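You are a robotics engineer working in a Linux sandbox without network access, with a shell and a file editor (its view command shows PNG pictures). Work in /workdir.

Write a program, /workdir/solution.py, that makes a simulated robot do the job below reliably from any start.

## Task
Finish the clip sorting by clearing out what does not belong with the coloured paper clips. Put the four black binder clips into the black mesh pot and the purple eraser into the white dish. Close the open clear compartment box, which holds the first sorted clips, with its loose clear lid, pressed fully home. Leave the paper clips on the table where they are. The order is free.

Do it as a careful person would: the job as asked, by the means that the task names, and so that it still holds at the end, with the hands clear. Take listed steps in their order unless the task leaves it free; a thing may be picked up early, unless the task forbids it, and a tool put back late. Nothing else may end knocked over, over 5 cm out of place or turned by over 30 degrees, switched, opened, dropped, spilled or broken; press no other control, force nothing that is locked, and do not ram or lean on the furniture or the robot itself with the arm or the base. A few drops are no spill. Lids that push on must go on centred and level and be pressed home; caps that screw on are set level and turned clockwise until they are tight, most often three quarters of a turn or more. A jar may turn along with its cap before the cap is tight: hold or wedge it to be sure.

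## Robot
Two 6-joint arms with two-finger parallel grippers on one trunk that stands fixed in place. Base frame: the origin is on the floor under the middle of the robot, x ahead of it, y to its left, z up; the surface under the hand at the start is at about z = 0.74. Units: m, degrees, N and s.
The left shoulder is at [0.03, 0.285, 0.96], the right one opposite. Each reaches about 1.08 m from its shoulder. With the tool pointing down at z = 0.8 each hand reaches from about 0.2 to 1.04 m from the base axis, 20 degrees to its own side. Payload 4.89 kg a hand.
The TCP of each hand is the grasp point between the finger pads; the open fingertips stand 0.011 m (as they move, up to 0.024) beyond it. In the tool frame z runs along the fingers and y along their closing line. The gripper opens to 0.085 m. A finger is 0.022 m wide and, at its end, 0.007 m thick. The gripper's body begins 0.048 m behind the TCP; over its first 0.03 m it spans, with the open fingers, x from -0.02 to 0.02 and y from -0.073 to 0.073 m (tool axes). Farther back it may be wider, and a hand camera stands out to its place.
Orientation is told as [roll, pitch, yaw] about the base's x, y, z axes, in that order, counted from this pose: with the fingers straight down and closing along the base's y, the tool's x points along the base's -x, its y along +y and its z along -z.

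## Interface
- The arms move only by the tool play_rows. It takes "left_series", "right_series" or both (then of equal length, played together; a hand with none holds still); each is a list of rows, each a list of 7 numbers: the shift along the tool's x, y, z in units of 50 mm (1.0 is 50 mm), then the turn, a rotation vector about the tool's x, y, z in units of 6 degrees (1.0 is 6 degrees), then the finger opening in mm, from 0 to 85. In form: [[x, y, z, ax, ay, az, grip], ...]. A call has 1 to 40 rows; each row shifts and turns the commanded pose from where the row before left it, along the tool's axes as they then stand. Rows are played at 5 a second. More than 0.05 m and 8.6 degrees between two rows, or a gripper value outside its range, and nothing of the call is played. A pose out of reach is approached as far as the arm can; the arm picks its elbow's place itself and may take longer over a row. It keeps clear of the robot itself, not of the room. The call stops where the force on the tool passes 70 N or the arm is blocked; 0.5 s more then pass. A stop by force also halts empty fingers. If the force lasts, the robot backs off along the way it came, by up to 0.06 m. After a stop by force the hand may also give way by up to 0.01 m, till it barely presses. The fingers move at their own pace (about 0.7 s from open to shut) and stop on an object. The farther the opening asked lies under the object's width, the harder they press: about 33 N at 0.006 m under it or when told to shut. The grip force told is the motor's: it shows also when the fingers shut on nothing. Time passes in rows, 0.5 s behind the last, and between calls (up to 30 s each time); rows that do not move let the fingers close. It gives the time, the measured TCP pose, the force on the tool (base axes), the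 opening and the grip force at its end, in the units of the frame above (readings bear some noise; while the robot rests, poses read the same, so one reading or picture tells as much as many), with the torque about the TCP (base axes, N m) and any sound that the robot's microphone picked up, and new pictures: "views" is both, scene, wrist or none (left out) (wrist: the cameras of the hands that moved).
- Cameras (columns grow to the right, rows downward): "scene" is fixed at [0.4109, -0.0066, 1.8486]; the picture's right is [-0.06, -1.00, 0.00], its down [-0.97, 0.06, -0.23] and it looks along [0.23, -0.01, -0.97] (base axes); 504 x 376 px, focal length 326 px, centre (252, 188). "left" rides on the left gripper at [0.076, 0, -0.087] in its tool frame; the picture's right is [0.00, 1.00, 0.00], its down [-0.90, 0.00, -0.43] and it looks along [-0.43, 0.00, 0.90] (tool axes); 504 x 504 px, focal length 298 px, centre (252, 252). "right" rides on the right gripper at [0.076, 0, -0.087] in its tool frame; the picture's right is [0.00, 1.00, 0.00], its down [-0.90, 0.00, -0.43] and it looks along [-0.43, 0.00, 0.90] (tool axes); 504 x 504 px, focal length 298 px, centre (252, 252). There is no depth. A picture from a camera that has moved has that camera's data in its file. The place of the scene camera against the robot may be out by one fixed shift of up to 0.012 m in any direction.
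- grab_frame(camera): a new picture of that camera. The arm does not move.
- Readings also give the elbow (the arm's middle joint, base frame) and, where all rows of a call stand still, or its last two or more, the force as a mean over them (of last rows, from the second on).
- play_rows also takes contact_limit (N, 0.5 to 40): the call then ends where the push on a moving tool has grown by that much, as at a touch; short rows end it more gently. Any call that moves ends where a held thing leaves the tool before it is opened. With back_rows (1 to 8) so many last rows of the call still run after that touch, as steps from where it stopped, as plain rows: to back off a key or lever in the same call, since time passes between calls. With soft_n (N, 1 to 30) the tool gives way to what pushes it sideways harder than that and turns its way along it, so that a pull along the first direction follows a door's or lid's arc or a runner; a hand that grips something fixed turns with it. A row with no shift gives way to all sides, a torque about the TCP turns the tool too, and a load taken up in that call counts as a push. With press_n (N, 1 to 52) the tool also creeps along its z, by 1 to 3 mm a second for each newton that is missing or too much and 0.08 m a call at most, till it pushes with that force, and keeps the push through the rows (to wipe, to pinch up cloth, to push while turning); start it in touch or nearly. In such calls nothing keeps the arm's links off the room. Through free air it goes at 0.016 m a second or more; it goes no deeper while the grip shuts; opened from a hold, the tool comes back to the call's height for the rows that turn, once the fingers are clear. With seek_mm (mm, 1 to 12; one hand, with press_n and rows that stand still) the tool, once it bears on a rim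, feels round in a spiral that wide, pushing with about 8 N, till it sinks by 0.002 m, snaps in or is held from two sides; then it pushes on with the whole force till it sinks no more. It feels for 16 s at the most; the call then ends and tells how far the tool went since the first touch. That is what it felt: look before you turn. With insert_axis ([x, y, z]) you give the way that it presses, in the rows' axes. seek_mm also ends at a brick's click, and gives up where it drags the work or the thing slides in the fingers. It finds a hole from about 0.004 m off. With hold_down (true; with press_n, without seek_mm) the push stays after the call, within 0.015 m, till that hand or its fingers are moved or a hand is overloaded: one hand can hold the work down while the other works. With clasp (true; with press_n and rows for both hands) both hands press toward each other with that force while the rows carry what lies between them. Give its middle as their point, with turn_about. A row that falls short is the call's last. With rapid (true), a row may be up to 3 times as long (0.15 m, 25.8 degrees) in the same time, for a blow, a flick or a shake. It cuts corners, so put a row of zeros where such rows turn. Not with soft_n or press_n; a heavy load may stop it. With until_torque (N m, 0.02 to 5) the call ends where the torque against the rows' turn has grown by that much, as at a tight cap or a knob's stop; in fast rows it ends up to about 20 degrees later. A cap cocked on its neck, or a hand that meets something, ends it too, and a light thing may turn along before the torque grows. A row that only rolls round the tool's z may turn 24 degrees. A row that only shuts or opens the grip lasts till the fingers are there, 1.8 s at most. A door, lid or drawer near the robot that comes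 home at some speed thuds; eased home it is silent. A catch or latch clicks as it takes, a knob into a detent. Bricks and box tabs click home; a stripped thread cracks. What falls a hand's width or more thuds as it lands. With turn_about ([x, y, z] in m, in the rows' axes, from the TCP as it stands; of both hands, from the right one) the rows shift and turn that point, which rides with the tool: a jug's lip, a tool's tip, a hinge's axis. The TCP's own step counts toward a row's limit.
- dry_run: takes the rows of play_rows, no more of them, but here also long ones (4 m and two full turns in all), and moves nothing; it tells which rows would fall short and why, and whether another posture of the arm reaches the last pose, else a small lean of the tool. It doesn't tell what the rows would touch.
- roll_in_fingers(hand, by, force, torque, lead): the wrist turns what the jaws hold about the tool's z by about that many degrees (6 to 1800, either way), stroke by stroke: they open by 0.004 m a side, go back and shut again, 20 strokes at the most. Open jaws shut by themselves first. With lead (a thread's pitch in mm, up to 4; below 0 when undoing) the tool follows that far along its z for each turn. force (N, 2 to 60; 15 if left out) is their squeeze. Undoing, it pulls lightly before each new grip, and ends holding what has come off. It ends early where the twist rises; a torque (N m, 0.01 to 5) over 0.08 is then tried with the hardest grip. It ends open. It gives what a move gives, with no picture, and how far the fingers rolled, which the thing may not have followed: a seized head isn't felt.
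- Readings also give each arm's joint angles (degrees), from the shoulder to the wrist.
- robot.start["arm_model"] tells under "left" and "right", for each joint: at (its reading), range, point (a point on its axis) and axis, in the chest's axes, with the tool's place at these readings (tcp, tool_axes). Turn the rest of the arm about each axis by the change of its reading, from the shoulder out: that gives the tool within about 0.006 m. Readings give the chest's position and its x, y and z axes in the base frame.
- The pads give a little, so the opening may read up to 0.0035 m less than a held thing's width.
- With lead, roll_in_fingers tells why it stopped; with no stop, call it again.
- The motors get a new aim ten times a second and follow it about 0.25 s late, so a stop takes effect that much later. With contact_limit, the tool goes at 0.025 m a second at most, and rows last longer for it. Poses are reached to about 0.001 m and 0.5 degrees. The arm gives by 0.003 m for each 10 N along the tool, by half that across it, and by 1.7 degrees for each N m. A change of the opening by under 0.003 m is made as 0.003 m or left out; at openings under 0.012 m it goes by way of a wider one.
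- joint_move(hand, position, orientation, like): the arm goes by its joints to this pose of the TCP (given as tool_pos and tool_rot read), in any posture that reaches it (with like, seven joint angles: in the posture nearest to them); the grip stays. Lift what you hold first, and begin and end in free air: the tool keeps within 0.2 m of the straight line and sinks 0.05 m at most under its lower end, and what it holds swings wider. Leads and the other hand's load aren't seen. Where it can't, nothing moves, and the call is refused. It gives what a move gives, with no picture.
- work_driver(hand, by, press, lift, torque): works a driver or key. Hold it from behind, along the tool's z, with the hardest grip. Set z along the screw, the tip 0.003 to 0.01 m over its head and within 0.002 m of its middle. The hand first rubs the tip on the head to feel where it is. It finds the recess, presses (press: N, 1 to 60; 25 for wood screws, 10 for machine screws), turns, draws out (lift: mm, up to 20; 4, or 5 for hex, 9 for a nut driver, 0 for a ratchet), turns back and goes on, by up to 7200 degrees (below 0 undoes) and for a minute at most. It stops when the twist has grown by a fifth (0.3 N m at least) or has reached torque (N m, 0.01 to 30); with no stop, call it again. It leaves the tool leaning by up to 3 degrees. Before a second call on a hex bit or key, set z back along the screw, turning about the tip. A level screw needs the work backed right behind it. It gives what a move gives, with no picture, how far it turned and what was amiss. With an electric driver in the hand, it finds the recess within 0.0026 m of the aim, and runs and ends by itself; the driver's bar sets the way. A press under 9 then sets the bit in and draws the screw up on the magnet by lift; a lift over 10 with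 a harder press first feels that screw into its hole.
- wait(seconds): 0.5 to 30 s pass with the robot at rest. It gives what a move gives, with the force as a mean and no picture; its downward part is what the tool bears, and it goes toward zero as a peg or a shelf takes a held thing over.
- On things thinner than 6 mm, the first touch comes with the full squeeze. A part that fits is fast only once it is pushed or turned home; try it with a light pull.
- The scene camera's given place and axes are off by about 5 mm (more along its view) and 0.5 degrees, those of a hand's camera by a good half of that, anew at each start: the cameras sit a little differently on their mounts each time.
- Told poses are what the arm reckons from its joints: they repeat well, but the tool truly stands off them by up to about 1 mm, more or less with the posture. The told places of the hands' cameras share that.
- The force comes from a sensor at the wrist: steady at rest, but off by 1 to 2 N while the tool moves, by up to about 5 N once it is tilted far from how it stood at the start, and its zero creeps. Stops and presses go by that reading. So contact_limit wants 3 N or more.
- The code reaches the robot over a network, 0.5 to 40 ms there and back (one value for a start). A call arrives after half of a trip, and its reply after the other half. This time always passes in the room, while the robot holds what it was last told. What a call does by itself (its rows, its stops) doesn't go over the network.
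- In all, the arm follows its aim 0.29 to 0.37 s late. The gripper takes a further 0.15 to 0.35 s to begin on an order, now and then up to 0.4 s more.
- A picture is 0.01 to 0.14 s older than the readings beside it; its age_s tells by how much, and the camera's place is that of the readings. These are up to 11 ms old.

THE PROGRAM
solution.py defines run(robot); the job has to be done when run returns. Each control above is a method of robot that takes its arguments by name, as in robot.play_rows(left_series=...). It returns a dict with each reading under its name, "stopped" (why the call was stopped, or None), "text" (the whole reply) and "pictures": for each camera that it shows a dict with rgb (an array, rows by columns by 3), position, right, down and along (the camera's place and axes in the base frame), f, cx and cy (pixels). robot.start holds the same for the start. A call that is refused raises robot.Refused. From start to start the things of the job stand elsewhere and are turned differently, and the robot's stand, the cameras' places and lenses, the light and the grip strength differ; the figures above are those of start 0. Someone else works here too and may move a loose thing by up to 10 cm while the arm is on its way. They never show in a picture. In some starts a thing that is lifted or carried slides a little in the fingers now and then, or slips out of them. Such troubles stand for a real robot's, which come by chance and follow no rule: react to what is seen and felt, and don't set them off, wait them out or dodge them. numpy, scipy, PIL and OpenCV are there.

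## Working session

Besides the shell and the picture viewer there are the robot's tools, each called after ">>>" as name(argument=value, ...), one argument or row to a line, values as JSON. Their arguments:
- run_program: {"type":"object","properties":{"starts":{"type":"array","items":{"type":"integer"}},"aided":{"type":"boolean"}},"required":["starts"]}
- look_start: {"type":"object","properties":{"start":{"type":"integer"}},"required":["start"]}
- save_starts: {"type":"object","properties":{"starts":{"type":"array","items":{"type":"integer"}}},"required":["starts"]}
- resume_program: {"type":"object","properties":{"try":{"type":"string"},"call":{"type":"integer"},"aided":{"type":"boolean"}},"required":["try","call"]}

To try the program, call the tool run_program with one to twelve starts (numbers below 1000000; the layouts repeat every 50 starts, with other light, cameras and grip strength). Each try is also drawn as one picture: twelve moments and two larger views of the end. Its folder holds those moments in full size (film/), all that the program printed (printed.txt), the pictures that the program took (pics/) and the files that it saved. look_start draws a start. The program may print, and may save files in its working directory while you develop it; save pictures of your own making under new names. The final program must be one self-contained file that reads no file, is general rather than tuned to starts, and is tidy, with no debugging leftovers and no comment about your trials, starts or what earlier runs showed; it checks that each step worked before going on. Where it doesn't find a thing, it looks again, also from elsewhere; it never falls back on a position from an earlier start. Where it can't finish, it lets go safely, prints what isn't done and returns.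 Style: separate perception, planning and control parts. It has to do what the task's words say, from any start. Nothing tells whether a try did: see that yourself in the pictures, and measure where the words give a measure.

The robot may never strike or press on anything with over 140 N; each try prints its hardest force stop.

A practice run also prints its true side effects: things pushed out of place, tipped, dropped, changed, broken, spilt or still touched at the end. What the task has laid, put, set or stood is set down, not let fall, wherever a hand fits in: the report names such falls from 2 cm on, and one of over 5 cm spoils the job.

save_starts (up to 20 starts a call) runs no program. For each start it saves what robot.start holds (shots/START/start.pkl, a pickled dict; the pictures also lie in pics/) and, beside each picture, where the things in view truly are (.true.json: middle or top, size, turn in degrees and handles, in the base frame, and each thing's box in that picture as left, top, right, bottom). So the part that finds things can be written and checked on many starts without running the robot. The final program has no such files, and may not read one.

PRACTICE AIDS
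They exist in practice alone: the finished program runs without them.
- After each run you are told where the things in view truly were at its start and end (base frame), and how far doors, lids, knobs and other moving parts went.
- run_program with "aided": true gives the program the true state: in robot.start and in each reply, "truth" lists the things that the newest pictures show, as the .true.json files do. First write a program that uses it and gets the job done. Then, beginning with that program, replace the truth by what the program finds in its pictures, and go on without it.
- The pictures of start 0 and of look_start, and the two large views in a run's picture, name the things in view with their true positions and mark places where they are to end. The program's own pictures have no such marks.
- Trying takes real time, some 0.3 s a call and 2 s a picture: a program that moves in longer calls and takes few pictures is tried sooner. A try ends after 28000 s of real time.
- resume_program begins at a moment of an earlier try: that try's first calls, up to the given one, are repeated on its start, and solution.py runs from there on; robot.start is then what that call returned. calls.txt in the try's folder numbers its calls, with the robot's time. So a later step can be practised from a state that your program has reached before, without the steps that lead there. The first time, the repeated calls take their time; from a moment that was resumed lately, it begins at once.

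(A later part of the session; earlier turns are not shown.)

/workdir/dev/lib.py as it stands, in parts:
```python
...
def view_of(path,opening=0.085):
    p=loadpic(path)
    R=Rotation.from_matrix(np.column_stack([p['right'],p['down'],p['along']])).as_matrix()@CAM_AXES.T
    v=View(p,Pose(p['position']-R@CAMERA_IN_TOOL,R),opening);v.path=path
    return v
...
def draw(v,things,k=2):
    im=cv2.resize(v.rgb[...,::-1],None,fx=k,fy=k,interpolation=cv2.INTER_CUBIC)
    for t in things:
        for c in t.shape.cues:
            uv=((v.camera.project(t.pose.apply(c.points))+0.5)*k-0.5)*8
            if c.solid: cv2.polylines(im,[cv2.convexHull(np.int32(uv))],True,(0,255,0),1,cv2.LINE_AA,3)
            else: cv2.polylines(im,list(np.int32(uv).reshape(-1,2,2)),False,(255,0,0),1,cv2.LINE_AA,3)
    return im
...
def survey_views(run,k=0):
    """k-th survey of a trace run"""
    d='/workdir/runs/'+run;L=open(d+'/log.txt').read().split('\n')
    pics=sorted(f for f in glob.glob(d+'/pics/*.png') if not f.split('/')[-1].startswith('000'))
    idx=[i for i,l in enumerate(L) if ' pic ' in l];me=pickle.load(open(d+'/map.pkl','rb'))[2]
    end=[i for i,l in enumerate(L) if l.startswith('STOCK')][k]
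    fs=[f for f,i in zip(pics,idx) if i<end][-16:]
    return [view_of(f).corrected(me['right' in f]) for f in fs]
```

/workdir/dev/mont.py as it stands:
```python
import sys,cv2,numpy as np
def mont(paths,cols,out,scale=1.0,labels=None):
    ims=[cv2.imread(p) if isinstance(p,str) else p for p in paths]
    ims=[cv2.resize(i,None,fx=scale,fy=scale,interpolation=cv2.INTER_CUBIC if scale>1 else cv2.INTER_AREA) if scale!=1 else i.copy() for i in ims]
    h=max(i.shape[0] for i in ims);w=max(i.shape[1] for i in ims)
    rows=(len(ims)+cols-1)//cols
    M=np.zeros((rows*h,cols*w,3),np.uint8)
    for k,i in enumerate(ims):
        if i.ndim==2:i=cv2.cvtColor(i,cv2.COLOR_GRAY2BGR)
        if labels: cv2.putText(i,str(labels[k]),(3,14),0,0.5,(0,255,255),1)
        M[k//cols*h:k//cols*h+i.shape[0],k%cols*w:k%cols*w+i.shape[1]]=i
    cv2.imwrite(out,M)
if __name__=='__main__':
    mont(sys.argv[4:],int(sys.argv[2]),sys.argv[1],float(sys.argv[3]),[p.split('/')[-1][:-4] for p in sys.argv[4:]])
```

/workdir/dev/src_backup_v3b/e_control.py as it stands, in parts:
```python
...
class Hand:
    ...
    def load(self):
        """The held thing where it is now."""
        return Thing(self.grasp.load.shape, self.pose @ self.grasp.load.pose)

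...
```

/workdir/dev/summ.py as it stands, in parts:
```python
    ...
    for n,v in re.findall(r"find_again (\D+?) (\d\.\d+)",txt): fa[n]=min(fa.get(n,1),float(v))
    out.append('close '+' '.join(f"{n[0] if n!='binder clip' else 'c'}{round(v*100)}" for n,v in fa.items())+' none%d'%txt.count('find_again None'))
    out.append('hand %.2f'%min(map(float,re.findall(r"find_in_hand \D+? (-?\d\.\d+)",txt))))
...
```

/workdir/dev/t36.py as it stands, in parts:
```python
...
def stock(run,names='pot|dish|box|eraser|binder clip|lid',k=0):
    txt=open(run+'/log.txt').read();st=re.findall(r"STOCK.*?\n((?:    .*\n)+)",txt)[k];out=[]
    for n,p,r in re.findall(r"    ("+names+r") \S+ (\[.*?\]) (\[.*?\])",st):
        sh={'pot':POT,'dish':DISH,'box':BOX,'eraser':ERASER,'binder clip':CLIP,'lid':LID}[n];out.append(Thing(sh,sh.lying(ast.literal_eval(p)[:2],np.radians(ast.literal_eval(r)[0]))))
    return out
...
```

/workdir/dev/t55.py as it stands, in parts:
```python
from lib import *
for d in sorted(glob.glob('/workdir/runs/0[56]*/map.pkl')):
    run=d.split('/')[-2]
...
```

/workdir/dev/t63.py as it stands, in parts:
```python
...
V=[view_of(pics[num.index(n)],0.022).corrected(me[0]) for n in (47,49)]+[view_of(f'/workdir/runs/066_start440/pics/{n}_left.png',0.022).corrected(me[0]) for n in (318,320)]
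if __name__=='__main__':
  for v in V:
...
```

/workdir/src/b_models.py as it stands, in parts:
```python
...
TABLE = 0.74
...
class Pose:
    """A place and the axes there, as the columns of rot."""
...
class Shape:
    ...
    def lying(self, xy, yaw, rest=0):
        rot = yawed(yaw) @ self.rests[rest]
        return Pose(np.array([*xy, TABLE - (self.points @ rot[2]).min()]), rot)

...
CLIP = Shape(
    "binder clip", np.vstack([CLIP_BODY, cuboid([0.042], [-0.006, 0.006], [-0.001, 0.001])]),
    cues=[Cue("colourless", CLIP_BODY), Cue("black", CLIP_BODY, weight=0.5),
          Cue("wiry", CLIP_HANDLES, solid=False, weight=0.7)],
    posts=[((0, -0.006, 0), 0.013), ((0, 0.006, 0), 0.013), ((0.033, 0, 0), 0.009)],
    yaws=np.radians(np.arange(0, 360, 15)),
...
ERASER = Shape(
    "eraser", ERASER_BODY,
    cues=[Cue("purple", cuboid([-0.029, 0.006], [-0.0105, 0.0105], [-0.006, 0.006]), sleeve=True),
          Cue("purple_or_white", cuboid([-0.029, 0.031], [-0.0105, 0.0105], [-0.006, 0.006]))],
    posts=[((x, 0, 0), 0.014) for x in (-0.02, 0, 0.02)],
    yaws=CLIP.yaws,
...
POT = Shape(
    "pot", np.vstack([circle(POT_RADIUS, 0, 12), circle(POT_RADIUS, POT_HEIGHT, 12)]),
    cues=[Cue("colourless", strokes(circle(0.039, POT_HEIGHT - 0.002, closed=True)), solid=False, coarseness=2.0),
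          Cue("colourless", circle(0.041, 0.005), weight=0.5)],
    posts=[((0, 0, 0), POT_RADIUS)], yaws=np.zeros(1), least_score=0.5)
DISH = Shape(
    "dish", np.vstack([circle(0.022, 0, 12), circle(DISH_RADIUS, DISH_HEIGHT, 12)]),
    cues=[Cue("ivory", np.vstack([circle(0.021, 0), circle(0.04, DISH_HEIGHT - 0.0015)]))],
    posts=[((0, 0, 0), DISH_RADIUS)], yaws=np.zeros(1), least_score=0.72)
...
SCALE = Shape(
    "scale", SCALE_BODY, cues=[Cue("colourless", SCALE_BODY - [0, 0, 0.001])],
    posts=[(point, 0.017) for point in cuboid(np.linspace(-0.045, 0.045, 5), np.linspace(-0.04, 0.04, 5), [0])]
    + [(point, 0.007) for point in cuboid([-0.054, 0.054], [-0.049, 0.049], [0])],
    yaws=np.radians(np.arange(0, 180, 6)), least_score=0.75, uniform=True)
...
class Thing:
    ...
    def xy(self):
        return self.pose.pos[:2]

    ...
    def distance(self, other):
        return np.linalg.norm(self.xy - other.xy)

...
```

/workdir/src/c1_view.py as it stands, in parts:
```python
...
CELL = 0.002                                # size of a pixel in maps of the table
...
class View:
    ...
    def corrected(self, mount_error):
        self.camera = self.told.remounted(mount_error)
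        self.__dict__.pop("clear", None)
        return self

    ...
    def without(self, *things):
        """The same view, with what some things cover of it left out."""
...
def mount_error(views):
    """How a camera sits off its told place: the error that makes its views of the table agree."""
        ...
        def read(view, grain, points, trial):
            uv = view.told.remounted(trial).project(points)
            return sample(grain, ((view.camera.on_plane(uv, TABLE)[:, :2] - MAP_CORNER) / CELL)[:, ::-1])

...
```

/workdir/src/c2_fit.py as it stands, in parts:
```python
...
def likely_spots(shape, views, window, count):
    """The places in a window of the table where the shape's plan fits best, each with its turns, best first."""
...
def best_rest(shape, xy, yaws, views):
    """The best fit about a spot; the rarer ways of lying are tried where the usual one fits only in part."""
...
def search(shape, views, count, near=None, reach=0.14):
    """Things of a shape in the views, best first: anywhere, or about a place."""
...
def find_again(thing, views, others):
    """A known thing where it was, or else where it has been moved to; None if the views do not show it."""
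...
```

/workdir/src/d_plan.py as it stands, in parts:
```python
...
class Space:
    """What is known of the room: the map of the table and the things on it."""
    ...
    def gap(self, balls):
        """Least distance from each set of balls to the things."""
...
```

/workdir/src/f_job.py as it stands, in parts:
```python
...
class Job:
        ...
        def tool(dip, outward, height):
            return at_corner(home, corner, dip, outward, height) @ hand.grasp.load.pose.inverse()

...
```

View /workdir/dev/endcheck.png

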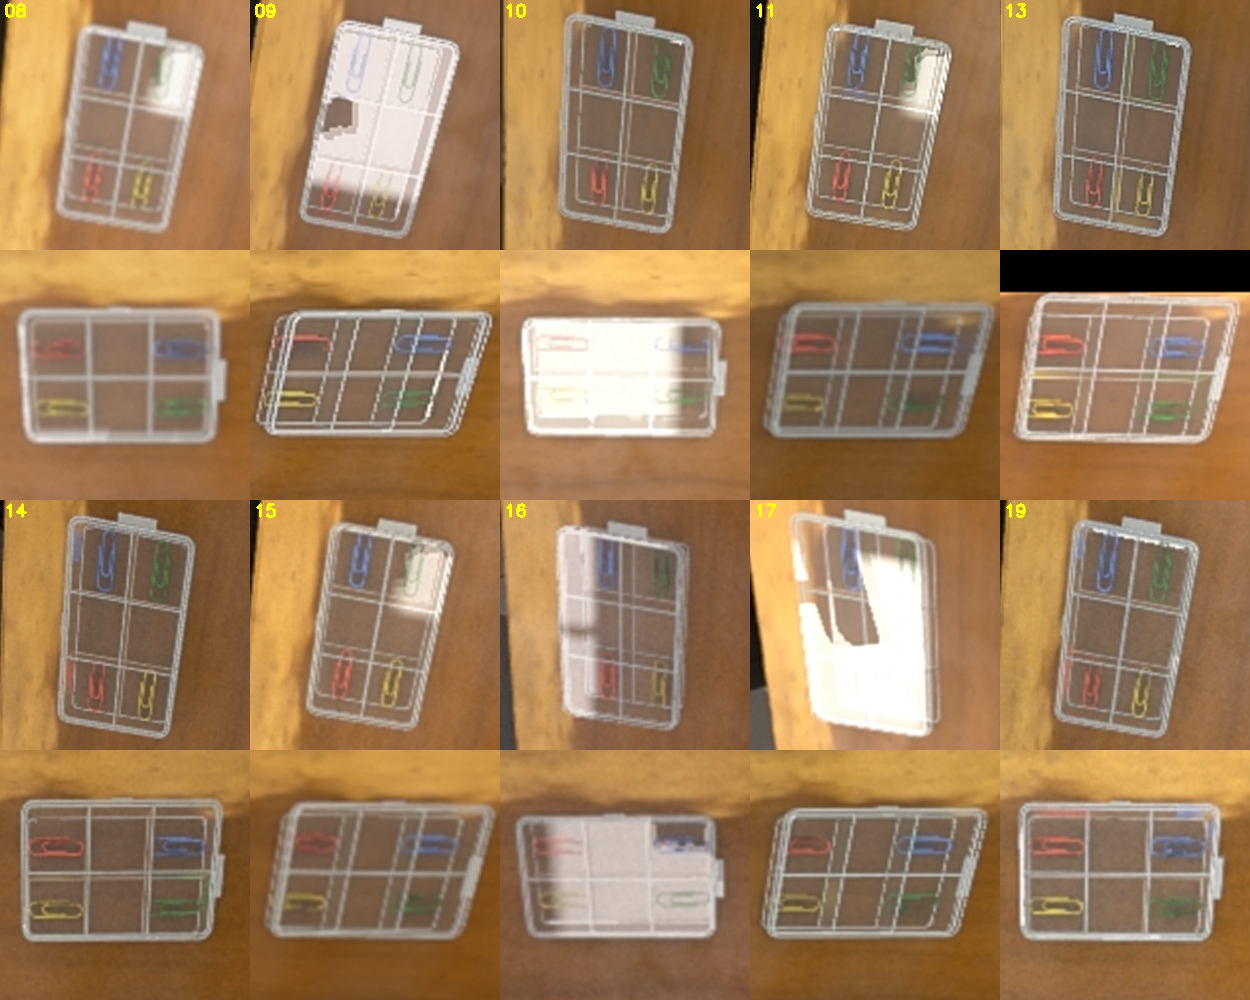

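View /workdir/view/z.png

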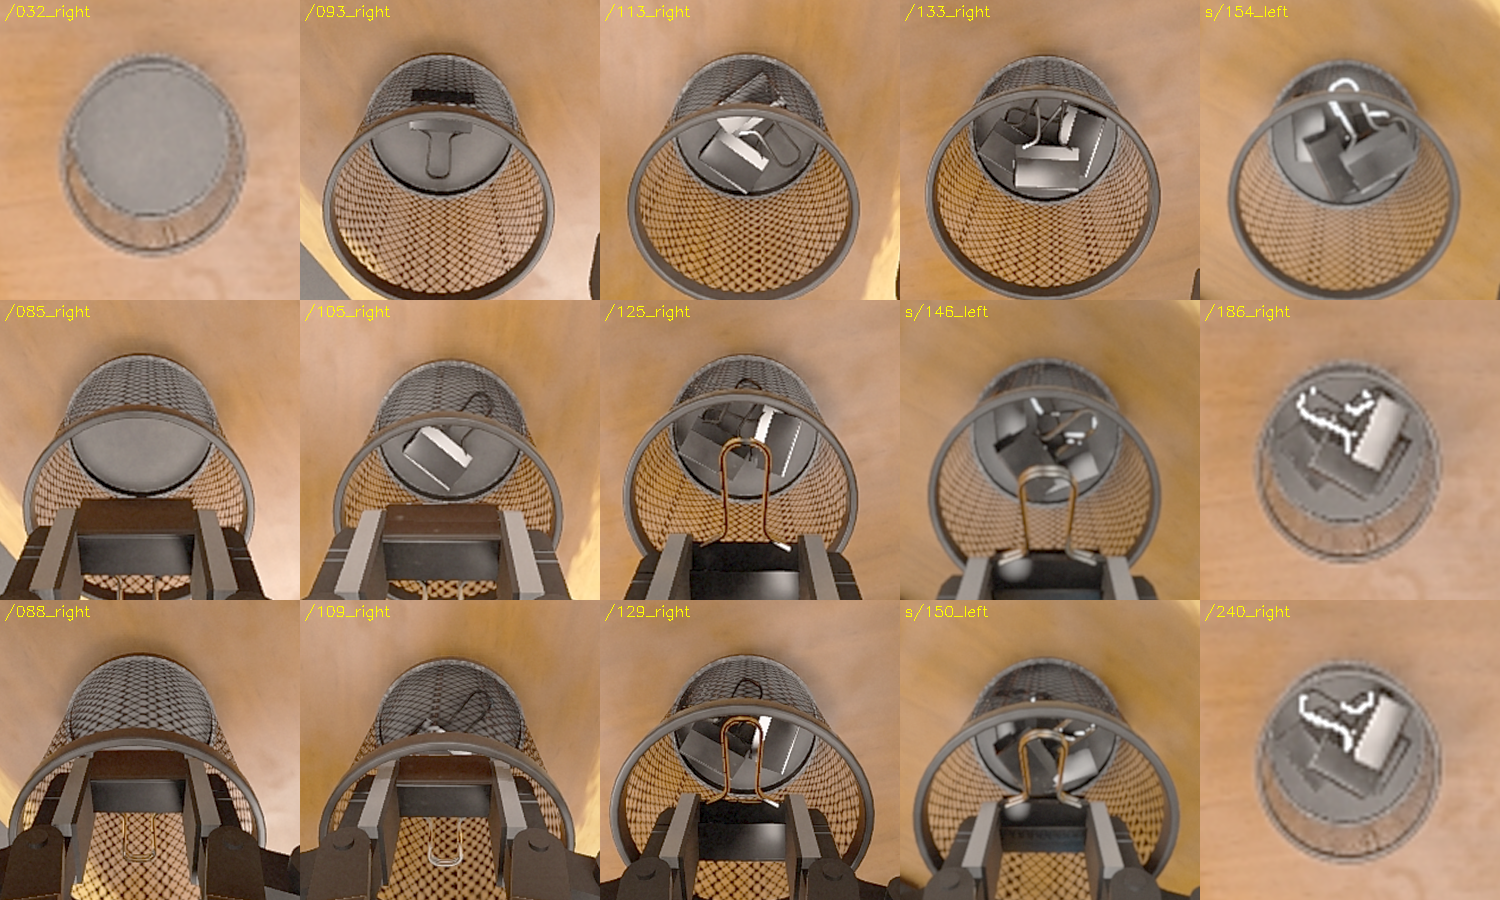

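```bash
cd /workdir/dev; cat > t67.py <<'E'
from lib import *
for run in ('069_start515','069_start508'):
    d='/workdir/runs/%s/pics/'%run
    print(run)
    for f in sorted(glob.glob(d+'*.png')):
        if 'scene' in f: continue
        v=view_of(f)
        if int(f.split('/')[-1][:3])>130: print(f.split('/')[-1],v.tool.pos.round(3),v.tool.rot[:,2].round(2),end=' | ')
    print()
E
python3 t67.py
```

```text
069_start515
131_right.png [ 0.605 -0.22   0.837] [-0. -0. -1.] | 135_right.png [ 0.605 -0.22   0.884] [ 0. -0. -1.] | 139_left.png [0.817 0.246 0.812] [ 0.35  0.24 -0.91] | 145_left.png [0.816 0.245 0.811] [ 0.35  0.24 -0.91] | 147_left.png [ 0.623 -0.214  0.89 ] [ 0.01 -0.01 -1.  ] | 152_left.png [ 0.624 -0.212  0.836] [-0. -0. -1.] | 156_left.png [ 0.624 -0.212  0.889] [-0. -0. -1.] | 162_right.png [ 0.822 -0.133  0.928] [ 0.25 -0.07 -0.97] | 164_right.png [ 0.822 -0.133  0.929] [ 0.25 -0.07 -0.96] | 169_left.png [0.4   0.359 1.22 ] [-0.  0. -1.] | 171_left.png [0.56  0.318 1.219] [-0.01  0.01 -1.  ] | 173_left.png [0.649 0.068 1.079] [-0.  0. -1.] | 175_left.png [0.818 0.049 1.078] [ 0.  0. -1.] | 177_left.png [0.869 0.049 1.078] [ 0.25  0.   -0.97] | 179_left.png [0.75  0.048 1.099] [-0. -0. -1.] | 182_left.png [0.57  0.08  0.979] [ 0.  0. -1.] | 184_left.png [0.46  0.1   1.079] [-0.  0. -1.] | 187_right.png [ 0.399 -0.358  1.218] [-0. -0. -1.] | 189_right.png [ 0.559 -0.317  1.219] [ 0.   -0.01 -1.  ] | 191_right.png [ 0.648 -0.068  1.079] [ 0.01 -0.   -1.  ] | 193_right.png [ 0.817 -0.05   1.08 ] [ 0.01 -0.   -1.  ] | 195_right.png [ 0.868 -0.05   1.078] [ 0.25  0.   -0.97] | 198_right.png [ 0.75  -0.049  1.099] [-0.  0. -1.] | 200_right.png [ 0.568 -0.082  0.98 ] [-0.01 -0.01 -1.  ] | 202_right.png [ 0.459 -0.102  1.081] [-0.01  0.   -1.  ] | 205_right.png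 [ 0.821 -0.135  0.926] [ 0.24 -0.07 -0.97] | 207_right.png [ 0.784 -0.125  0.871] [ 0.24 -0.07 -0.97] | 209_right.png [ 0.784 -0.125  0.811] [ 0.24 -0.07 -0.97] | 215_right.png [ 0.786 -0.125  0.813] [ 0.25 -0.07 -0.97] | 217_right.png [ 0.924 -0.299  0.822] [ 0.19 -0.19 -0.96] | 224_right.png [ 0.926 -0.3    0.824] [ 0.19 -0.19 -0.96] | 227_left.png [0.401 0.359 1.22 ] [-0.01  0.   -1.  ] | 229_left.png [0.561 0.319 1.219] [-0. -0. -1.] | 231_left.png [0.579 0.099 1.079] [-0.  0. -1.] | 233_left.png [0.75  0.079 1.079] [-0.01  0.   -1.  ] | 236_left.png [0.8   0.079 1.078] [ 0.25  0.   -0.97] | 238_left.png [0.68  0.078 1.098] [ 0. -0. -1.] | 240_left.png [0.5   0.109 0.979] [-0.  0. -1.] | 242_left.png [0.39  0.129 1.079] [-0.  0. -1.] | 245_right.png [ 0.399 -0.359  1.219] [-0.   -0.01 -1.  ] | 247_right.png [ 0.559 -0.319  1.219] [-0. -0. -1.] | 249_right.png [ 0.579 -0.098  1.079] [-0. -0. -1.] | 252_right.png [ 0.748 -0.079  1.079] [-0. -0. -1.] | 254_right.png [ 0.798 -0.079  1.079] [ 0.26 -0.   -0.97] | 256_right.png [ 0.679 -0.078  1.099] [ 0.  0. -1.] | 258_right.png [ 0.499 -0.109  0.978] [ 0.  0. -1.] | 260_right.png [ 0.389 -0.129  1.079] [ 0.01 -0.   -1.  ] | 
069_start508
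133_right.png [ 0.56  -0.314  0.884] [ 0.  0. -1.] | 137_left.png [0.8   0.222 0.811] [ 0.42  0.02 -0.91] | 143_left.png [0.802 0.221 0.81 ] [ 0.42  0.03 -0.91] | 146_left.png [ 0.561 -0.305  0.889] [-0.  0. -1.] | 150_left.png [ 0.562 -0.307  0.837] [-0.  0. -1.] | 154_left.png [ 0.562 -0.307  0.889] [-0.  0. -1.] | 158_left.png [0.9   0.244 0.811] [ 0.1   0.49 -0.86] | 166_left.png [0.4   0.36  1.219] [ 0. -0. -1.] | 168_left.png [0.561 0.319 1.218] [-0.  0. -1.] | 170_left.png [0.651 0.07  1.079] [-0.01  0.   -1.  ] | 172_left.png [0.82  0.051 1.077] [-0. -0. -1.] | 174_left.png [0.871 0.05  1.078] [ 0.25  0.   -0.97] | 176_left.png [0.751 0.049 1.098] [ 0. -0. -1.] | 179_left.png [0.571 0.08  0.978] [-0.  0. -1.] | 181_left.png [0.461 0.1   1.078] [-0.  0. -1.] | 184_right.png [ 0.4  -0.36  1.22] [ 0.  0. -1.] | 186_right.png [ 0.56 -0.32  1.22] [-0. -0. -1.] | 188_right.png [ 0.649 -0.07   1.08 ] [ 0.  0. -1.] | 190_right.png [ 0.818 -0.049  1.08 ] [ 0.  0. -1.] | 192_right.png [ 0.869 -0.05   1.08 ] [ 0.25  0.   -0.97] | 195_right.png [ 0.749 -0.049  1.1  ] [ 0.    0.01 -1.  ] | 197_right.png [ 0.57 -0.08  0.98] [-0.  0. -1.] | 199_right.png [ 0.459 -0.1    1.08 ] [ 0. -0. -1.] | 202_right.png [0.855 0.202 0.812] [ 0.04  0.64 -0.76] | 207_right.png [0.854 0.2   0.815] [ 0.05  0.64 -0.76] | 210_right.png [ 1.034 -0.291  0.821] [ 0.59 -0.24 -0.77] | 217_right.png [ 1.036 -0.29   0.821] [ 0.6  -0.24 -0.77] | 220_left.png [0.401 0.36  1.218] [-0.  0. -1.] | 222_left.png [0.562 0.32  1.218] [-0.  0. -1.] | 224_left.png [0.581 0.1   1.078] [-0.  0. -1.] | 226_left.png [0.751 0.08  1.078] [-0.  0. -1.] | 228_left.png [0.801 0.08  1.078] [ 0.25  0.   -0.97] | 231_left.png [0.682 0.079 1.098] [-0.  0. -1.] | 233_left.png [0.501 0.11  0.978] [-0.  0. -1.] | 235_left.png [0.392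 0.13  1.078] [-0.  0. -1.] | 238_right.png [ 0.4   -0.361  1.219] [-0.    0.01 -1.  ] | 240_right.png [ 0.56  -0.321  1.219] [-0.  0. -1.] | 242_right.png [ 0.579 -0.1    1.08 ] [-0.  0. -1.] | 244_right.png [ 0.749 -0.08   1.079] [-0.  0. -1.] | 246_right.png [ 0.799 -0.08   1.08 ] [ 0.26  0.   -0.97] | 249_right.png [ 0.68  -0.08   1.099] [-0.    0.01 -1.  ] | 251_right.png [ 0.5   -0.111  0.979] [-0.  0. -1.] | 253_right.png [ 0.39  -0.131  1.079] [-0.    0.01 -1.  ] | 
```

```bash
cd /workdir; python3 - <<'E'
from PIL import Image
fs=['069_start515/pics/162_right','069_start515/pics/164_right','069_start515/pics/205_right','069_start508/pics/158_left','069_start508/pics/172_left','069_start508/pics/015_left']
im=Image.new('RGB',(1512,1008))
for i,f in enumerate(fs): im.paste(Image.open('runs/'+f+'.png'),(504*(i%3),504*(i//3)))
im.save('view/z.png')
E
sed -n 134,146p runs/069_start508/calls.txt; ls runs/069_start508/film
```

```text
134 313.2 s play_rows
135 314.7 s play_rows
136 318.7 s play_rows
137 327.3 s play_rows
138 327.3 s grab_frame
139 329.2 s play_rows
140 329.2 s grab_frame
141 332.0 s play_rows
142 332.0 s grab_frame
143 334.0 s play_rows
144 334.0 s grab_frame
145 335.3 s play_rows
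146 335.3 s grab_frame
00_0s.png
01_20s.png
02_50s.png
03_105s.png
04_127s.png
05_157s.png
06_197s.png
07_238s.png
08_283s.png
09_347s.png
10_466s.png
11_538s.png
```

View /workdir/view/z.png

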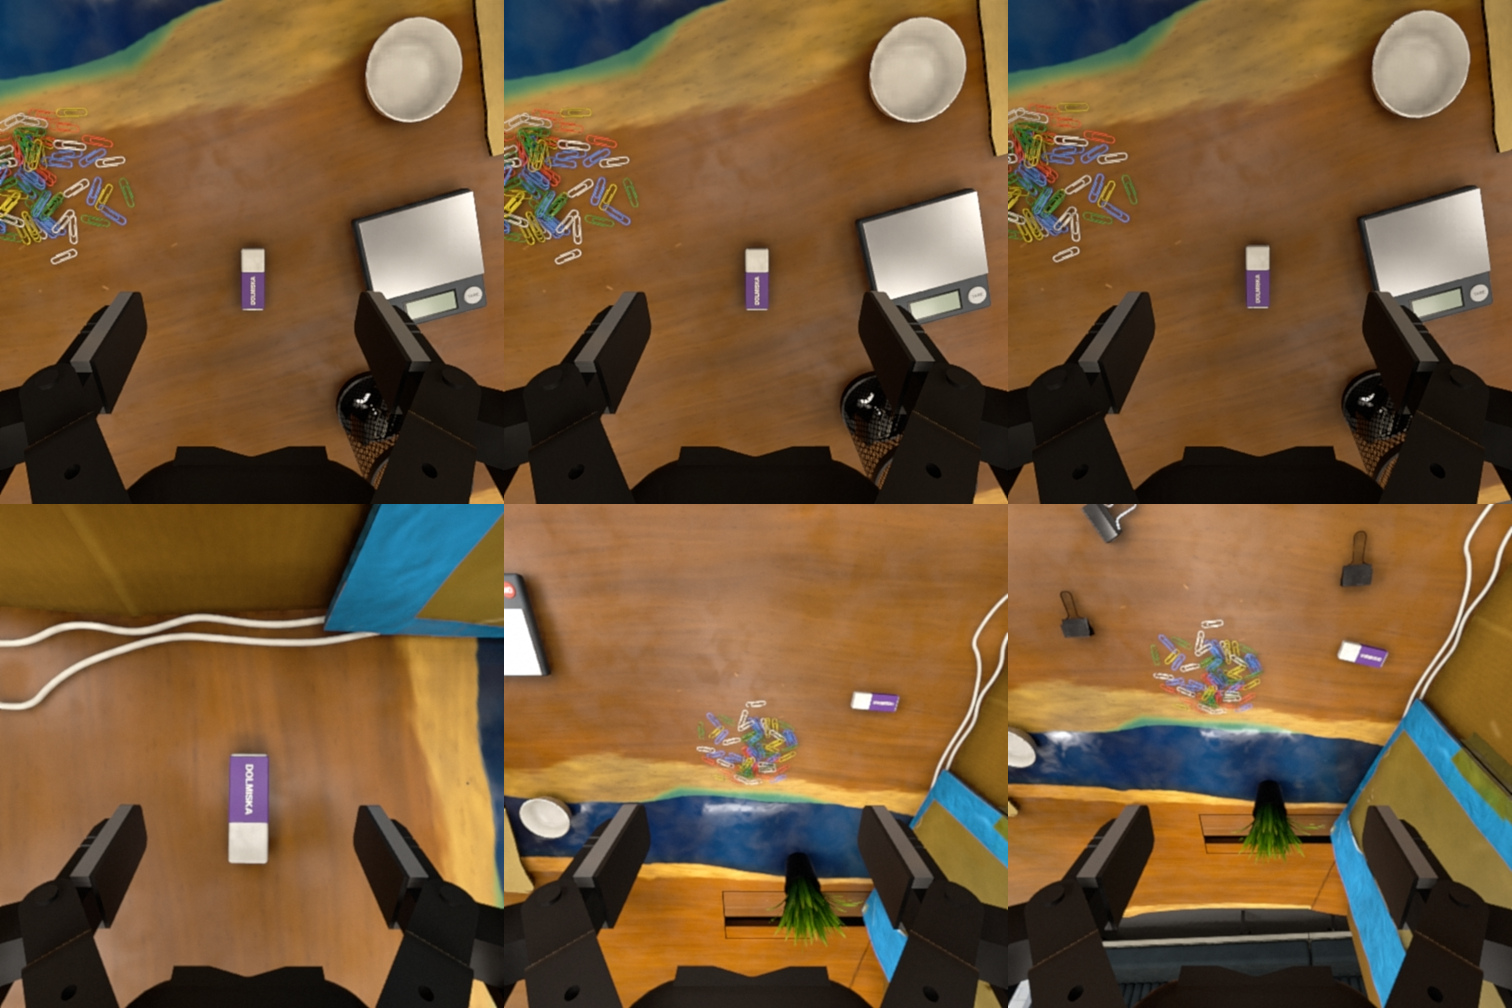

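```bash
cd /workdir/dev; cat > t68.py <<'E'
from lib import *
d='/workdir/runs/069_start515/pics/'
fs=[f for f in sorted(glob.glob(d+'*right.png')) if not f.split('/')[-1].startswith('000')]
e=mount_error([view_of(f) for f in fs[2:8]])
pot=Thing(POT,POT.lying((0.613,-0.212),0))
er=Thing(ERASER,ERASER.lying((0.789,-0.125),np.radians(-16)))
dish=Thing(DISH,DISH.lying((0.927,-0.302),0))
scale=Thing(SCALE,SCALE.lying((0.76,-0.285),0))
out=[]
for name,mask in (('plain',[er]),('masked',[er,dish,scale])):
    p=copy(pot)
    for f in ('162','164','205','207'):
        v=view_of(d+f+'_right.png').corrected(e)
        s=find_again(p,[v],mask)
        print(name,f,None if s is None else (s.xy.round(3),round(s.score,2)))
        if name=='plain' and f in('162','164'): out.append(draw(v,[s] if s else [],1))
        if s and f=='162': p=s
        else: p=copy(pot)
cv2.imwrite('../view/z.png',np.hstack(out))
E
python3 t68.py
```

```text
plain 162 None
plain 164 None
plain 205 None
plain 207 None
masked 162 None
masked 164 None
masked 205 None
masked 207 None
```

```bash
cd /workdir/dev; cat > t68.py <<'E'
from lib import *
d='/workdir/runs/069_start515/pics/'
fs=[f for f in sorted(glob.glob(d+'*right.png')) if not f.split('/')[-1].startswith('000')]
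e=mount_error([view_of(f) for f in fs[2:8]])
er=Thing(ERASER,ERASER.lying((0.789,-0.125),np.radians(-16)))
for f in ('162','164'):
    v=view_of(d+f+'_right.png').corrected(e)
    for dx,dy in ((0,0),(.004,0),(-.004,0),(0,.004),(0,-.004)):
        pot=Thing(POT,POT.lying((0.613+dx,-0.212+dy),0))
        s=find_again(pot,[v],[er])
        w=v.without(er)
        c=[(best_rest(POT,xy,y,[w])) for xy,y in likely_spots(POT,[w],np.s_[int((0.613+dx-.19-.1)/CELL):int((0.613+dx+.19-.1)/CELL),int((-.212+dy-.19+.8)/CELL):int((-.212+dy+.19+.8)/CELL)],4)]
        print(f,dx,dy,None if s is None else (s.xy.round(3),round(s.score,2)),[(t.xy.round(3),round(t.score,2)) for t in c])
E
python3 t68.py; grep -n "" ../runs/069_start515/calls.txt | sed -n 132,146p; ls ../runs/069_start515/pics | sed -n 75,100p | tr '\n' ' '
```

```text
162 0 0 None [(array([ 0.763, -0.269]), np.float64(0.27)), (array([ 0.779, -0.243]), np.float64(0.38)), (array([ 0.793, -0.27 ]), np.float64(0.43)), (array([ 0.77 , -0.312]), np.float64(0.22))]
162 0.004 0 (array([ 0.794, -0.245]), np.float64(0.5)) [(array([ 0.759, -0.269]), np.float64(0.26)), (array([ 0.78 , -0.245]), np.float64(0.37)), (array([ 0.794, -0.245]), np.float64(0.5)), (array([ 0.775, -0.312]), np.float64(0.23))]
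162 -0.004 0 None [(array([ 0.759, -0.269]), np.float64(0.26)), (array([ 0.761, -0.243]), np.float64(0.29)), (array([ 0.793, -0.269]), np.float64(0.43)), (array([ 0.761, -0.309]), np.float64(0.21))]
162 0 0.004 None [(array([ 0.763, -0.269]), np.float64(0.27)), (array([ 0.779, -0.243]), np.float64(0.38)), (array([ 0.793, -0.27 ]), np.float64(0.43)), (array([ 0.77 , -0.312]), np.float64(0.22))]
162 0 -0.004 None [(array([ 0.763, -0.269]), np.float64(0.27)), (array([ 0.779, -0.243]), np.float64(0.38)), (array([ 0.793, -0.27 ]), np.float64(0.43)), (array([ 0.77 , -0.312]), np.float64(0.22))]
164 0 0 None [(array([ 0.763, -0.269]), np.float64(0.27)), (array([ 0.769, -0.244]), np.float64(0.3)), (array([ 0.793, -0.269]), np.float64(0.42)), (array([ 0.77 , -0.312]), np.float64(0.22))]
164 0.004 0 (array([ 0.794, -0.245]), np.float64(0.5)) [(array([ 0.76 , -0.269]), np.float64(0.27)), (array([ 0.779, -0.243]), np.float64(0.38)), (array([ 0.794, -0.245]), np.float64(0.5)), (array([ 0.775, -0.312]), np.float64(0.23))]
164 -0.004 0 None [(array([ 0.763, -0.269]), np.float64(0.27)), (array([ 0.765, -0.244]), np.float64(0.3)), (array([ 0.793, -0.269]), np.float64(0.42)), (array([ 0.766, -0.312]), np.float64(0.21))]
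164 0 0.004 None [(array([ 0.763, -0.269]), np.float64(0.27)), (array([ 0.769, -0.244]), np.float64(0.3)), (array([ 0.793, -0.269]), np.float64(0.42)), (array([ 0.77 , -0.312]), np.float64(0.22))]
164 0 -0.004 None [(array([ 0.763, -0.269]), np.float64(0.27)), (array([ 0.769, -0.244]), np.float64(0.3)), (array([ 0.793, -0.269]), np.float64(0.42)), (array([ 0.77 , -0.312]), np.float64(0.22))]
132:132 309.2 s play_rows
133:133 318.2 s play_rows
134:134 319.7 s play_rows
135:135 319.7 s grab_frame
136:136 321.3 s play_rows
137:137 321.3 s grab_frame
138:138 360.0 s play_rows
139:139 361.5 s play_rows
140:140 363.1 s play_rows
141:141 363.1 s grab_frame
142:142 365.0 s play_rows
143:143 365.0 s grab_frame
144:144 367.9 s play_rows
145:145 367.9 s grab_frame
146:146 369.9 s play_rows
131_right.json 131_right.png 135_right.json 135_right.png 139_left.json 139_left.png 145_left.json 145_left.png 147_left.json 147_left.png 152_left.json 152_left.png 156_left.json 156_left.png 162_right.json 162_right.png 164_right.json 164_right.png 169_left.json 169_left.png 171_left.json 171_left.png 173_left.json 173_left.png 175_left.json 175_left.png 
```

```bash
cd /workdir; cat dev/trace.py; grep -n -i "stock\|pot" runs/068_start450/log.txt | cut -c1-260 | head -30; ls runs/*/log.txt | wc -l
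```

```text
# ---- development trace (not part of the final program)
import time as _time, pickle as _pickle, warnings as _w
_w.filterwarnings('ignore','Gimbal')
_log=open('log.txt','w') if False else None
def _L(*a):
    global _log
    if _log is None: _log=open('log.txt','w')
    print(*a,file=_log,flush=True)
def _P(p): return f"{p.pos.round(4).tolist()} {Rotation.from_matrix(p.rot).as_euler('ZYX',degrees=True).round(1).tolist()}"
def _T(t): return 'None' if t is None else f"{t.shape.name} {t.score:.2f} {_P(t.pose)}"
class _Spy:
    def __init__(s,robot): s.r=robot;s.start=robot.start;s.Refused=robot.Refused;s.n=0
    def play_rows(s,**k):
        r=s.r.play_rows(**k);s.n+=1;n='left' if 'left_series' in k else 'right'
        ex=[l for l in r['text'].split('\n') if 'heard' in l]
        _L(f"  #{s.n} t{r['time_s']} {n[0]} rows{len(k[n+'_series'])} { {a:b for a,b in k.items() if 'series' not in a} or ''} {r[n+'_tool_pos']} {r[n+'_tool_rot']} w{r[n+'_gripper_width']} F{r[n+'_contact_force']} M{r[n+'_moment']} {(r['stopped'] or '')[:90]} {ex or ''}")
        return r
    def grab_frame(s,**k):
        r=s.r.grab_frame(**k);s.n+=1;_L(f"  #{s.n} pic {k['camera']}")
        for t in r.get('truth',[]):
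            if t['name'] in('binder clip','eraser','box lid','compartment box','pen pot','weighing dish') and _near(t,r['pictures'][k['camera']]): _L('      truth',t['name'],t['centre'],t.get('yaw'),t.get('tilt'))
        return r
def _near(t,p): return np.linalg.norm(np.array(t['centre'])-p['position'])<0.24
def _wrap(name,show):
    f=globals()[name]
    def g(*a,**k):
        t=_time.process_time();r=f(*a,**k);_L(name,show(r,*a),'%.1fs'%(_time.process_time()-t));return r
    globals()[name]=g
_wrap('mount_error',lambda r,*a:r.round(4).tolist())
_wrap('find_again',lambda r,t,*a:_T(r)+(' moved %s'%((r.pose.pos-t.pose.pos)*1000).round(1) if r else ''))
_wrap('find_in_hand',lambda r,l,v:_T(Thing(r.shape,v.tool@r.pose,r.score))+' slid %s %s'%(((r.pose.pos-l.pose.pos)*1000).round(1),np.degrees(Rotation.from_matrix(r.pose.rot@l.pose.rot.T).as_rotvec()).round(1)))
_wrap('plan_pick',lambda r,arms,sp,t,*a:_T(t)+' -> '+('None' if r.grasp is None else f"side {r.grasp.arm.side} w{r.grasp.width} c{r.grasp.cost:.1f}/{r.cost:.1f} axis{r.grasp.pose.rot[:,2].round(2)} relay {r.relay_spot} slide {r.slide}"))
_wrap('lid_on_box',lambda r,*a:_T(r))
_wrap('eraser_lies_in',lambda r,*a:r)
_wrap('pot_in_place',lambda r,*a:r)
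_wrap('search',lambda r,sh,*a:sh.name+' '+str([(t.xy.round(2).tolist(),round(float(t.score),2)) for t in r]))
_wrap('plan_path',lambda r,*a:[p.pos.round(2).tolist() for p in r])
_ts=Job.take_stock
def _ts2(s,v):
    t=_time.process_time();_ts(s,v);_L('STOCK %.0fs'%(_time.process_time()-t),*['\n    '+_T(t) for t in s.space.things],'\n    alike',[(t.xy.round(2).tolist(),round(float(t.score),2)) for t in s.lookalikes],'in dish',s.eraser_in_dish,'out',s.clips_out)
    _pickle.dump((s.space.table.room.astype(np.float16),s.space.table.bare.astype(np.float16)),open(f'map{s.surveys}.pkl','wb'))
    if s.surveys==1:_pickle.dump((s.space.table.room.astype(np.float16),s.space.table.bare,[h.mount_error for h in s.hands]),open('map.pkl','wb'))
Job.take_stock=_ts2
_rec=Job.recover
def _rec2(s,h):
    import sys
    if h is s.hands[0]: _L('SETBACK',sys.exc_info()[1])
    _rec(s,h)
Job.recover=_rec2
_run=run
def run(robot): _run(_Spy(robot))
41:search pot [([0.61, -0.23], 0.89)] 1.0s
51:STOCK 37s 
52:    pot 0.89 [0.6083, -0.2327, 0.74] [0.0, 0.0, 0.0] 
69:search pot [([0.61, -0.23], 0.74)] 0.0s
70:find_again pot 0.74 [0.6091, -0.2308, 0.74] [0.0, 0.0, 0.0] moved [0.8 1.9 0. ] 0.1s
73:search pot [] 0.0s
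126:search pot [([0.61, -0.23], 0.88)] 0.9s
136:STOCK 25s 
137:    pot 0.88 [0.6084, -0.2324, 0.74] [0.0, 0.0, 0.0] 
194:find_again pot 0.86 [0.6106, -0.2332, 0.74] [0.0, 0.0, 0.0] moved [ 2.3 -0.8  0. ] 0.1s
198:pot_in_place True 0.0s
222:find_again pot 0.84 [0.6094, -0.2347, 0.74] [0.0, 0.0, 0.0] moved [-1.2 -1.6  0. ] 0.0s
227:pot_in_place True 0.0s
263:find_again pot 0.85 [0.609, -0.2347, 0.74] [0.0, 0.0, 0.0] moved [-0.4  0.   0. ] 0.0s
267:pot_in_place True 0.0s
292:find_again pot 0.82 [0.6081, -0.2331, 0.74] [0.0, 0.0, 0.0] moved [-0.8  1.7  0. ] 0.0s
297:pot_in_place True 0.0s
375:search pot [([0.61, -0.23], 0.88)] 1.3s
384:STOCK 30s 
385:    pot 0.88 [0.6074, -0.2298, 0.74] [0.0, 0.0, 0.0] 
453:search pot [([0.61, -0.23], 0.89)] 1.3s
460:STOCK 25s 
461:    pot 0.89 [0.6075, -0.2299, 0.74] [0.0, 0.0, 0.0] 
219
```

```bash
cd /workdir/dev; cat > t69.py <<'E'
"""Replay of all pot sightings of trace runs: with and without the scale and dish masked."""
from lib import *
import ast
from multiprocessing import Pool
SH={'pot':POT,'dish':DISH,'scale':SCALE,'eraser':ERASER,'binder clip':CLIP}
def parse(l):
    m=re.match(r'\s*(?:find_again )?([a-z ]+) ([\d.]+) (\[.*?\]) (\[.*?\])',l)
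    if not m or m[1] not in SH: return None
    return Thing(SH[m[1]],Pose(np.array(ast.literal_eval(m[3])),Rotation.from_euler('ZYX',ast.literal_eval(m[4]),degrees=True).as_matrix()),float(m[2]))
def one(d):
    L=open(d+'/log.txt').read().split('\n')
    pics=sorted(f for f in glob.glob(d+'/pics/*.png') if not f.split('/')[-1].startswith('000'))
    me=pickle.load(open(d+'/map.pkl','rb'))[2]
    k=-1;w={};stock={};out=[];instock=False;done=-1
    for l in L:
        m=re.match(r'\s+#\d+ t[\d.]+ ([lr]) .* w([\d.]+) F',l)
        if m: w[m[1]]=float(m[2])
        if ' pic ' in l: k+=1
        if l.startswith('STOCK'): stock={};instock=True;continue
        if instock:
            t=parse(l)
            if t: stock.setdefault(t.shape,t)
            elif 'alike' in l: instock=False
            continue
        if l.startswith('find_again') and POT in stock and k<len(pics) and k!=done:
            t=parse(l.replace('find_again ',''))
            if not (l.startswith('find_again pot') or l.startswith('find_again None')): continue
            done=k;f=pics[k];side='r' if 'right' in f else 'l'
            v=view_of(f,w[side]).corrected(me[side=='r'])
            pot=stock[POT]
            if np.linalg.norm(v.tool.pos[:2]-pot.xy)>0.26: continue
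            a=find_again(pot,[v],[]);b=find_again(pot,[v],[stock[s] for s in (SCALE,DISH) if s in stock])
            fm=lambda s:(None if s is None else (round(1000*s.distance(pot)),round(float(s.score),2),s.xy.round(3).tolist()))
            out.append((d[-12:],f.split('/')[-1],round(float(np.linalg.norm(v.tool.pos[:2]-pot.xy)),2),fm(t),fm(a),fm(b)))
            if t: stock[POT]=t
    return out
if __name__=='__main__':
    ds=sorted(os.path.dirname(f) for f in glob.glob('/workdir/runs/0[56]*/map.pkl') if int(f.split('/')[-2][:3])>=56)
    print(len(ds))
    with Pool(2) as p: R=sum(p.map(one,ds),[])
    pickle.dump(R,open('t69.pkl','wb'))
    print(len(R),'sightings')
    for r in R:
        a,b=r[4],r[5]
        if (a is None)!=(b is None) or (a and (a[0]>12 or b[0]>12)) or (r[3] and r[3][0]>12): print(r)
    both=[(r[4][1],r[5][1]) for r in R if r[4] and r[5]]
    print('mean score',np.mean(both,0),'worst drop',min(b-a for a,b in both))
E
time python3 t69.py
```

```text
71
536 sightings
('057_start395', '092_right.png', 0.01, (81, 0.9, [0.68, -0.274]), (81, 0.9, [0.68, -0.274]), (81, 0.9, [0.68, -0.274]))
mean score [0.75955696 0.75751055] worst drop -0.29000000000000004
real	0m40.192s
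user	1m14.210s
sys	0m0.498s
```

```bash
cd /workdir/dev; python3 - <<'E'
import pickle
R=pickle.load(open('t69.pkl','rb'))
for r in R:
    a,b=r[4],r[5]
    if a and b and abs(a[1]-b[1])>0.04: print(r)
print(sum(r[4] is None for r in R), sum(r[5] is None for r in R))
E
```

```text
('068_start453', '146_left.png', 0.0, (2, 0.78, [0.602, -0.269]), (2, 0.74, [0.601, -0.269]), (2, 0.78, [0.602, -0.269]))
('068_start456', '100_left.png', 0.19, (2, 0.76, [0.581, -0.179]), (2, 0.75, [0.581, -0.178]), (2, 0.59, [0.581, -0.178]))
('068_start456', '107_left.png', 0.14, (0, 0.8, [0.581, -0.179]), (1, 0.81, [0.581, -0.179]), (0, 0.56, [0.581, -0.179]))
('068_start456', '110_left.png', 0.11, (0, 0.81, [0.581, -0.179]), (0, 0.81, [0.581, -0.179]), (1, 0.52, [0.58, -0.179]))
('068_start462', '105_left.png', 0.18, (3, 0.58, [0.521, -0.181]), (2, 0.58, [0.521, -0.181]), (3, 0.52, [0.521, -0.181]))
62 62
```

```bash
cd /workdir/dev; cat > t70.py <<'E'
"""False pot fits in low views, with the true pot masked out."""
from t69 import *
def one(d):
    L=open(d+'/log.txt').read().split('\n')
    pics=sorted(f for f in glob.glob(d+'/pics/*.png') if not f.split('/')[-1].startswith('000'))
    me=pickle.load(open(d+'/map.pkl','rb'))[2]
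    k=-1;w={};stock={};out=[];instock=False;done=-1;n=0
    for l in L:
        m=re.match(r'\s+#\d+ t[\d.]+ ([lr]) .* w([\d.]+) F',l)
        if m: w[m[1]]=float(m[2])
        if ' pic ' in l: k+=1
        if l.startswith('STOCK'): stock={};instock=True;continue
        if instock:
            t=parse(l)
            if t: stock.setdefault(t.shape,t)
            elif 'alike' in l: instock=False
            continue
        if l.startswith('find_again') and POT in stock and k<len(pics) and k!=done:
            t=parse(l.replace('find_again ',''))
            if t and t.shape is POT: stock[POT]=t
            done=k;f=pics[k];side='r' if 'right' in f else 'l'
            v=view_of(f,w[side]).corrected(me[side=='r'])
            pot=stock[POT];r=np.linalg.norm(v.tool.pos[:2]-pot.xy)
            if not 0.05<r<0.22 or v.tool.pos[2]<0.85: continue
            v=v.without(pot);n+=1
            for s in ((0,0),(.004,.006),(-.006,.002),(.03,-.03)):
                for x in search(POT,[v],4,near=pot.xy+s):
                    if x.distance(pot)>0.015:
                        ball=np.array([[[*x.xy,TABLE,0]]])
                        g={q.name:round(float(Space(None,[stock[q]]).gap(ball)[0]),3) for q in (SCALE,DISH) if q in stock}
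                        out.append((d[-12:],f.split('/')[-1],round(float(x.score),2),round(float(x.distance(pot)),3),g))
    return n,out
if __name__=='__main__':
    ds=sorted(os.path.dirname(f) for f in glob.glob('/workdir/runs/0[456]*/map.pkl') if int(f.split('/')[-2][:3])>=50)
    print(len(ds))
    def safe(d):
        try: return one(d)
        except Exception as e: return 0,[]
    with Pool(2) as p: R=p.map(safe,ds)
    print(sum(n for n,_ in R),'views')
    for _,o in R:
        for r in o: print(r)
E
time python3 t70.py
```

```text
81
182 views
('060_start417', '141_left.png', 0.51, 0.151, {'dish': 0.233})
('060_start417', '141_left.png', 0.51, 0.151, {'dish': 0.233})
('060_start417', '141_left.png', 0.51, 0.151, {'dish': 0.233})
('060_start417', '141_left.png', 0.51, 0.151, {'dish': 0.233})
('062_start416', '241_right.png', 0.52, 0.178, {'scale': -0.008, 'dish': 0.293})
('063_start410', '115_right.png', 0.51, 0.207, {'scale': 0.005, 'dish': 0.299})
('063_start410', '115_right.png', 0.51, 0.207, {'scale': 0.005, 'dish': 0.299})
('063_start410', '115_right.png', 0.51, 0.207, {'scale': 0.005, 'dish': 0.299})
('063_start412', '192_left.png', 0.5, 0.124, {'scale': 0.003, 'dish': 0.337})
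('063_start412', '192_left.png', 0.5, 0.124, {'scale': 0.003, 'dish': 0.337})
('063_start412', '192_left.png', 0.5, 0.124, {'scale': 0.003, 'dish': 0.337})
('063_start412', '192_left.png', 0.5, 0.124, {'scale': 0.003, 'dish': 0.337})
real	0m21.071s
user	0m38.870s
sys	0m0.444s
```

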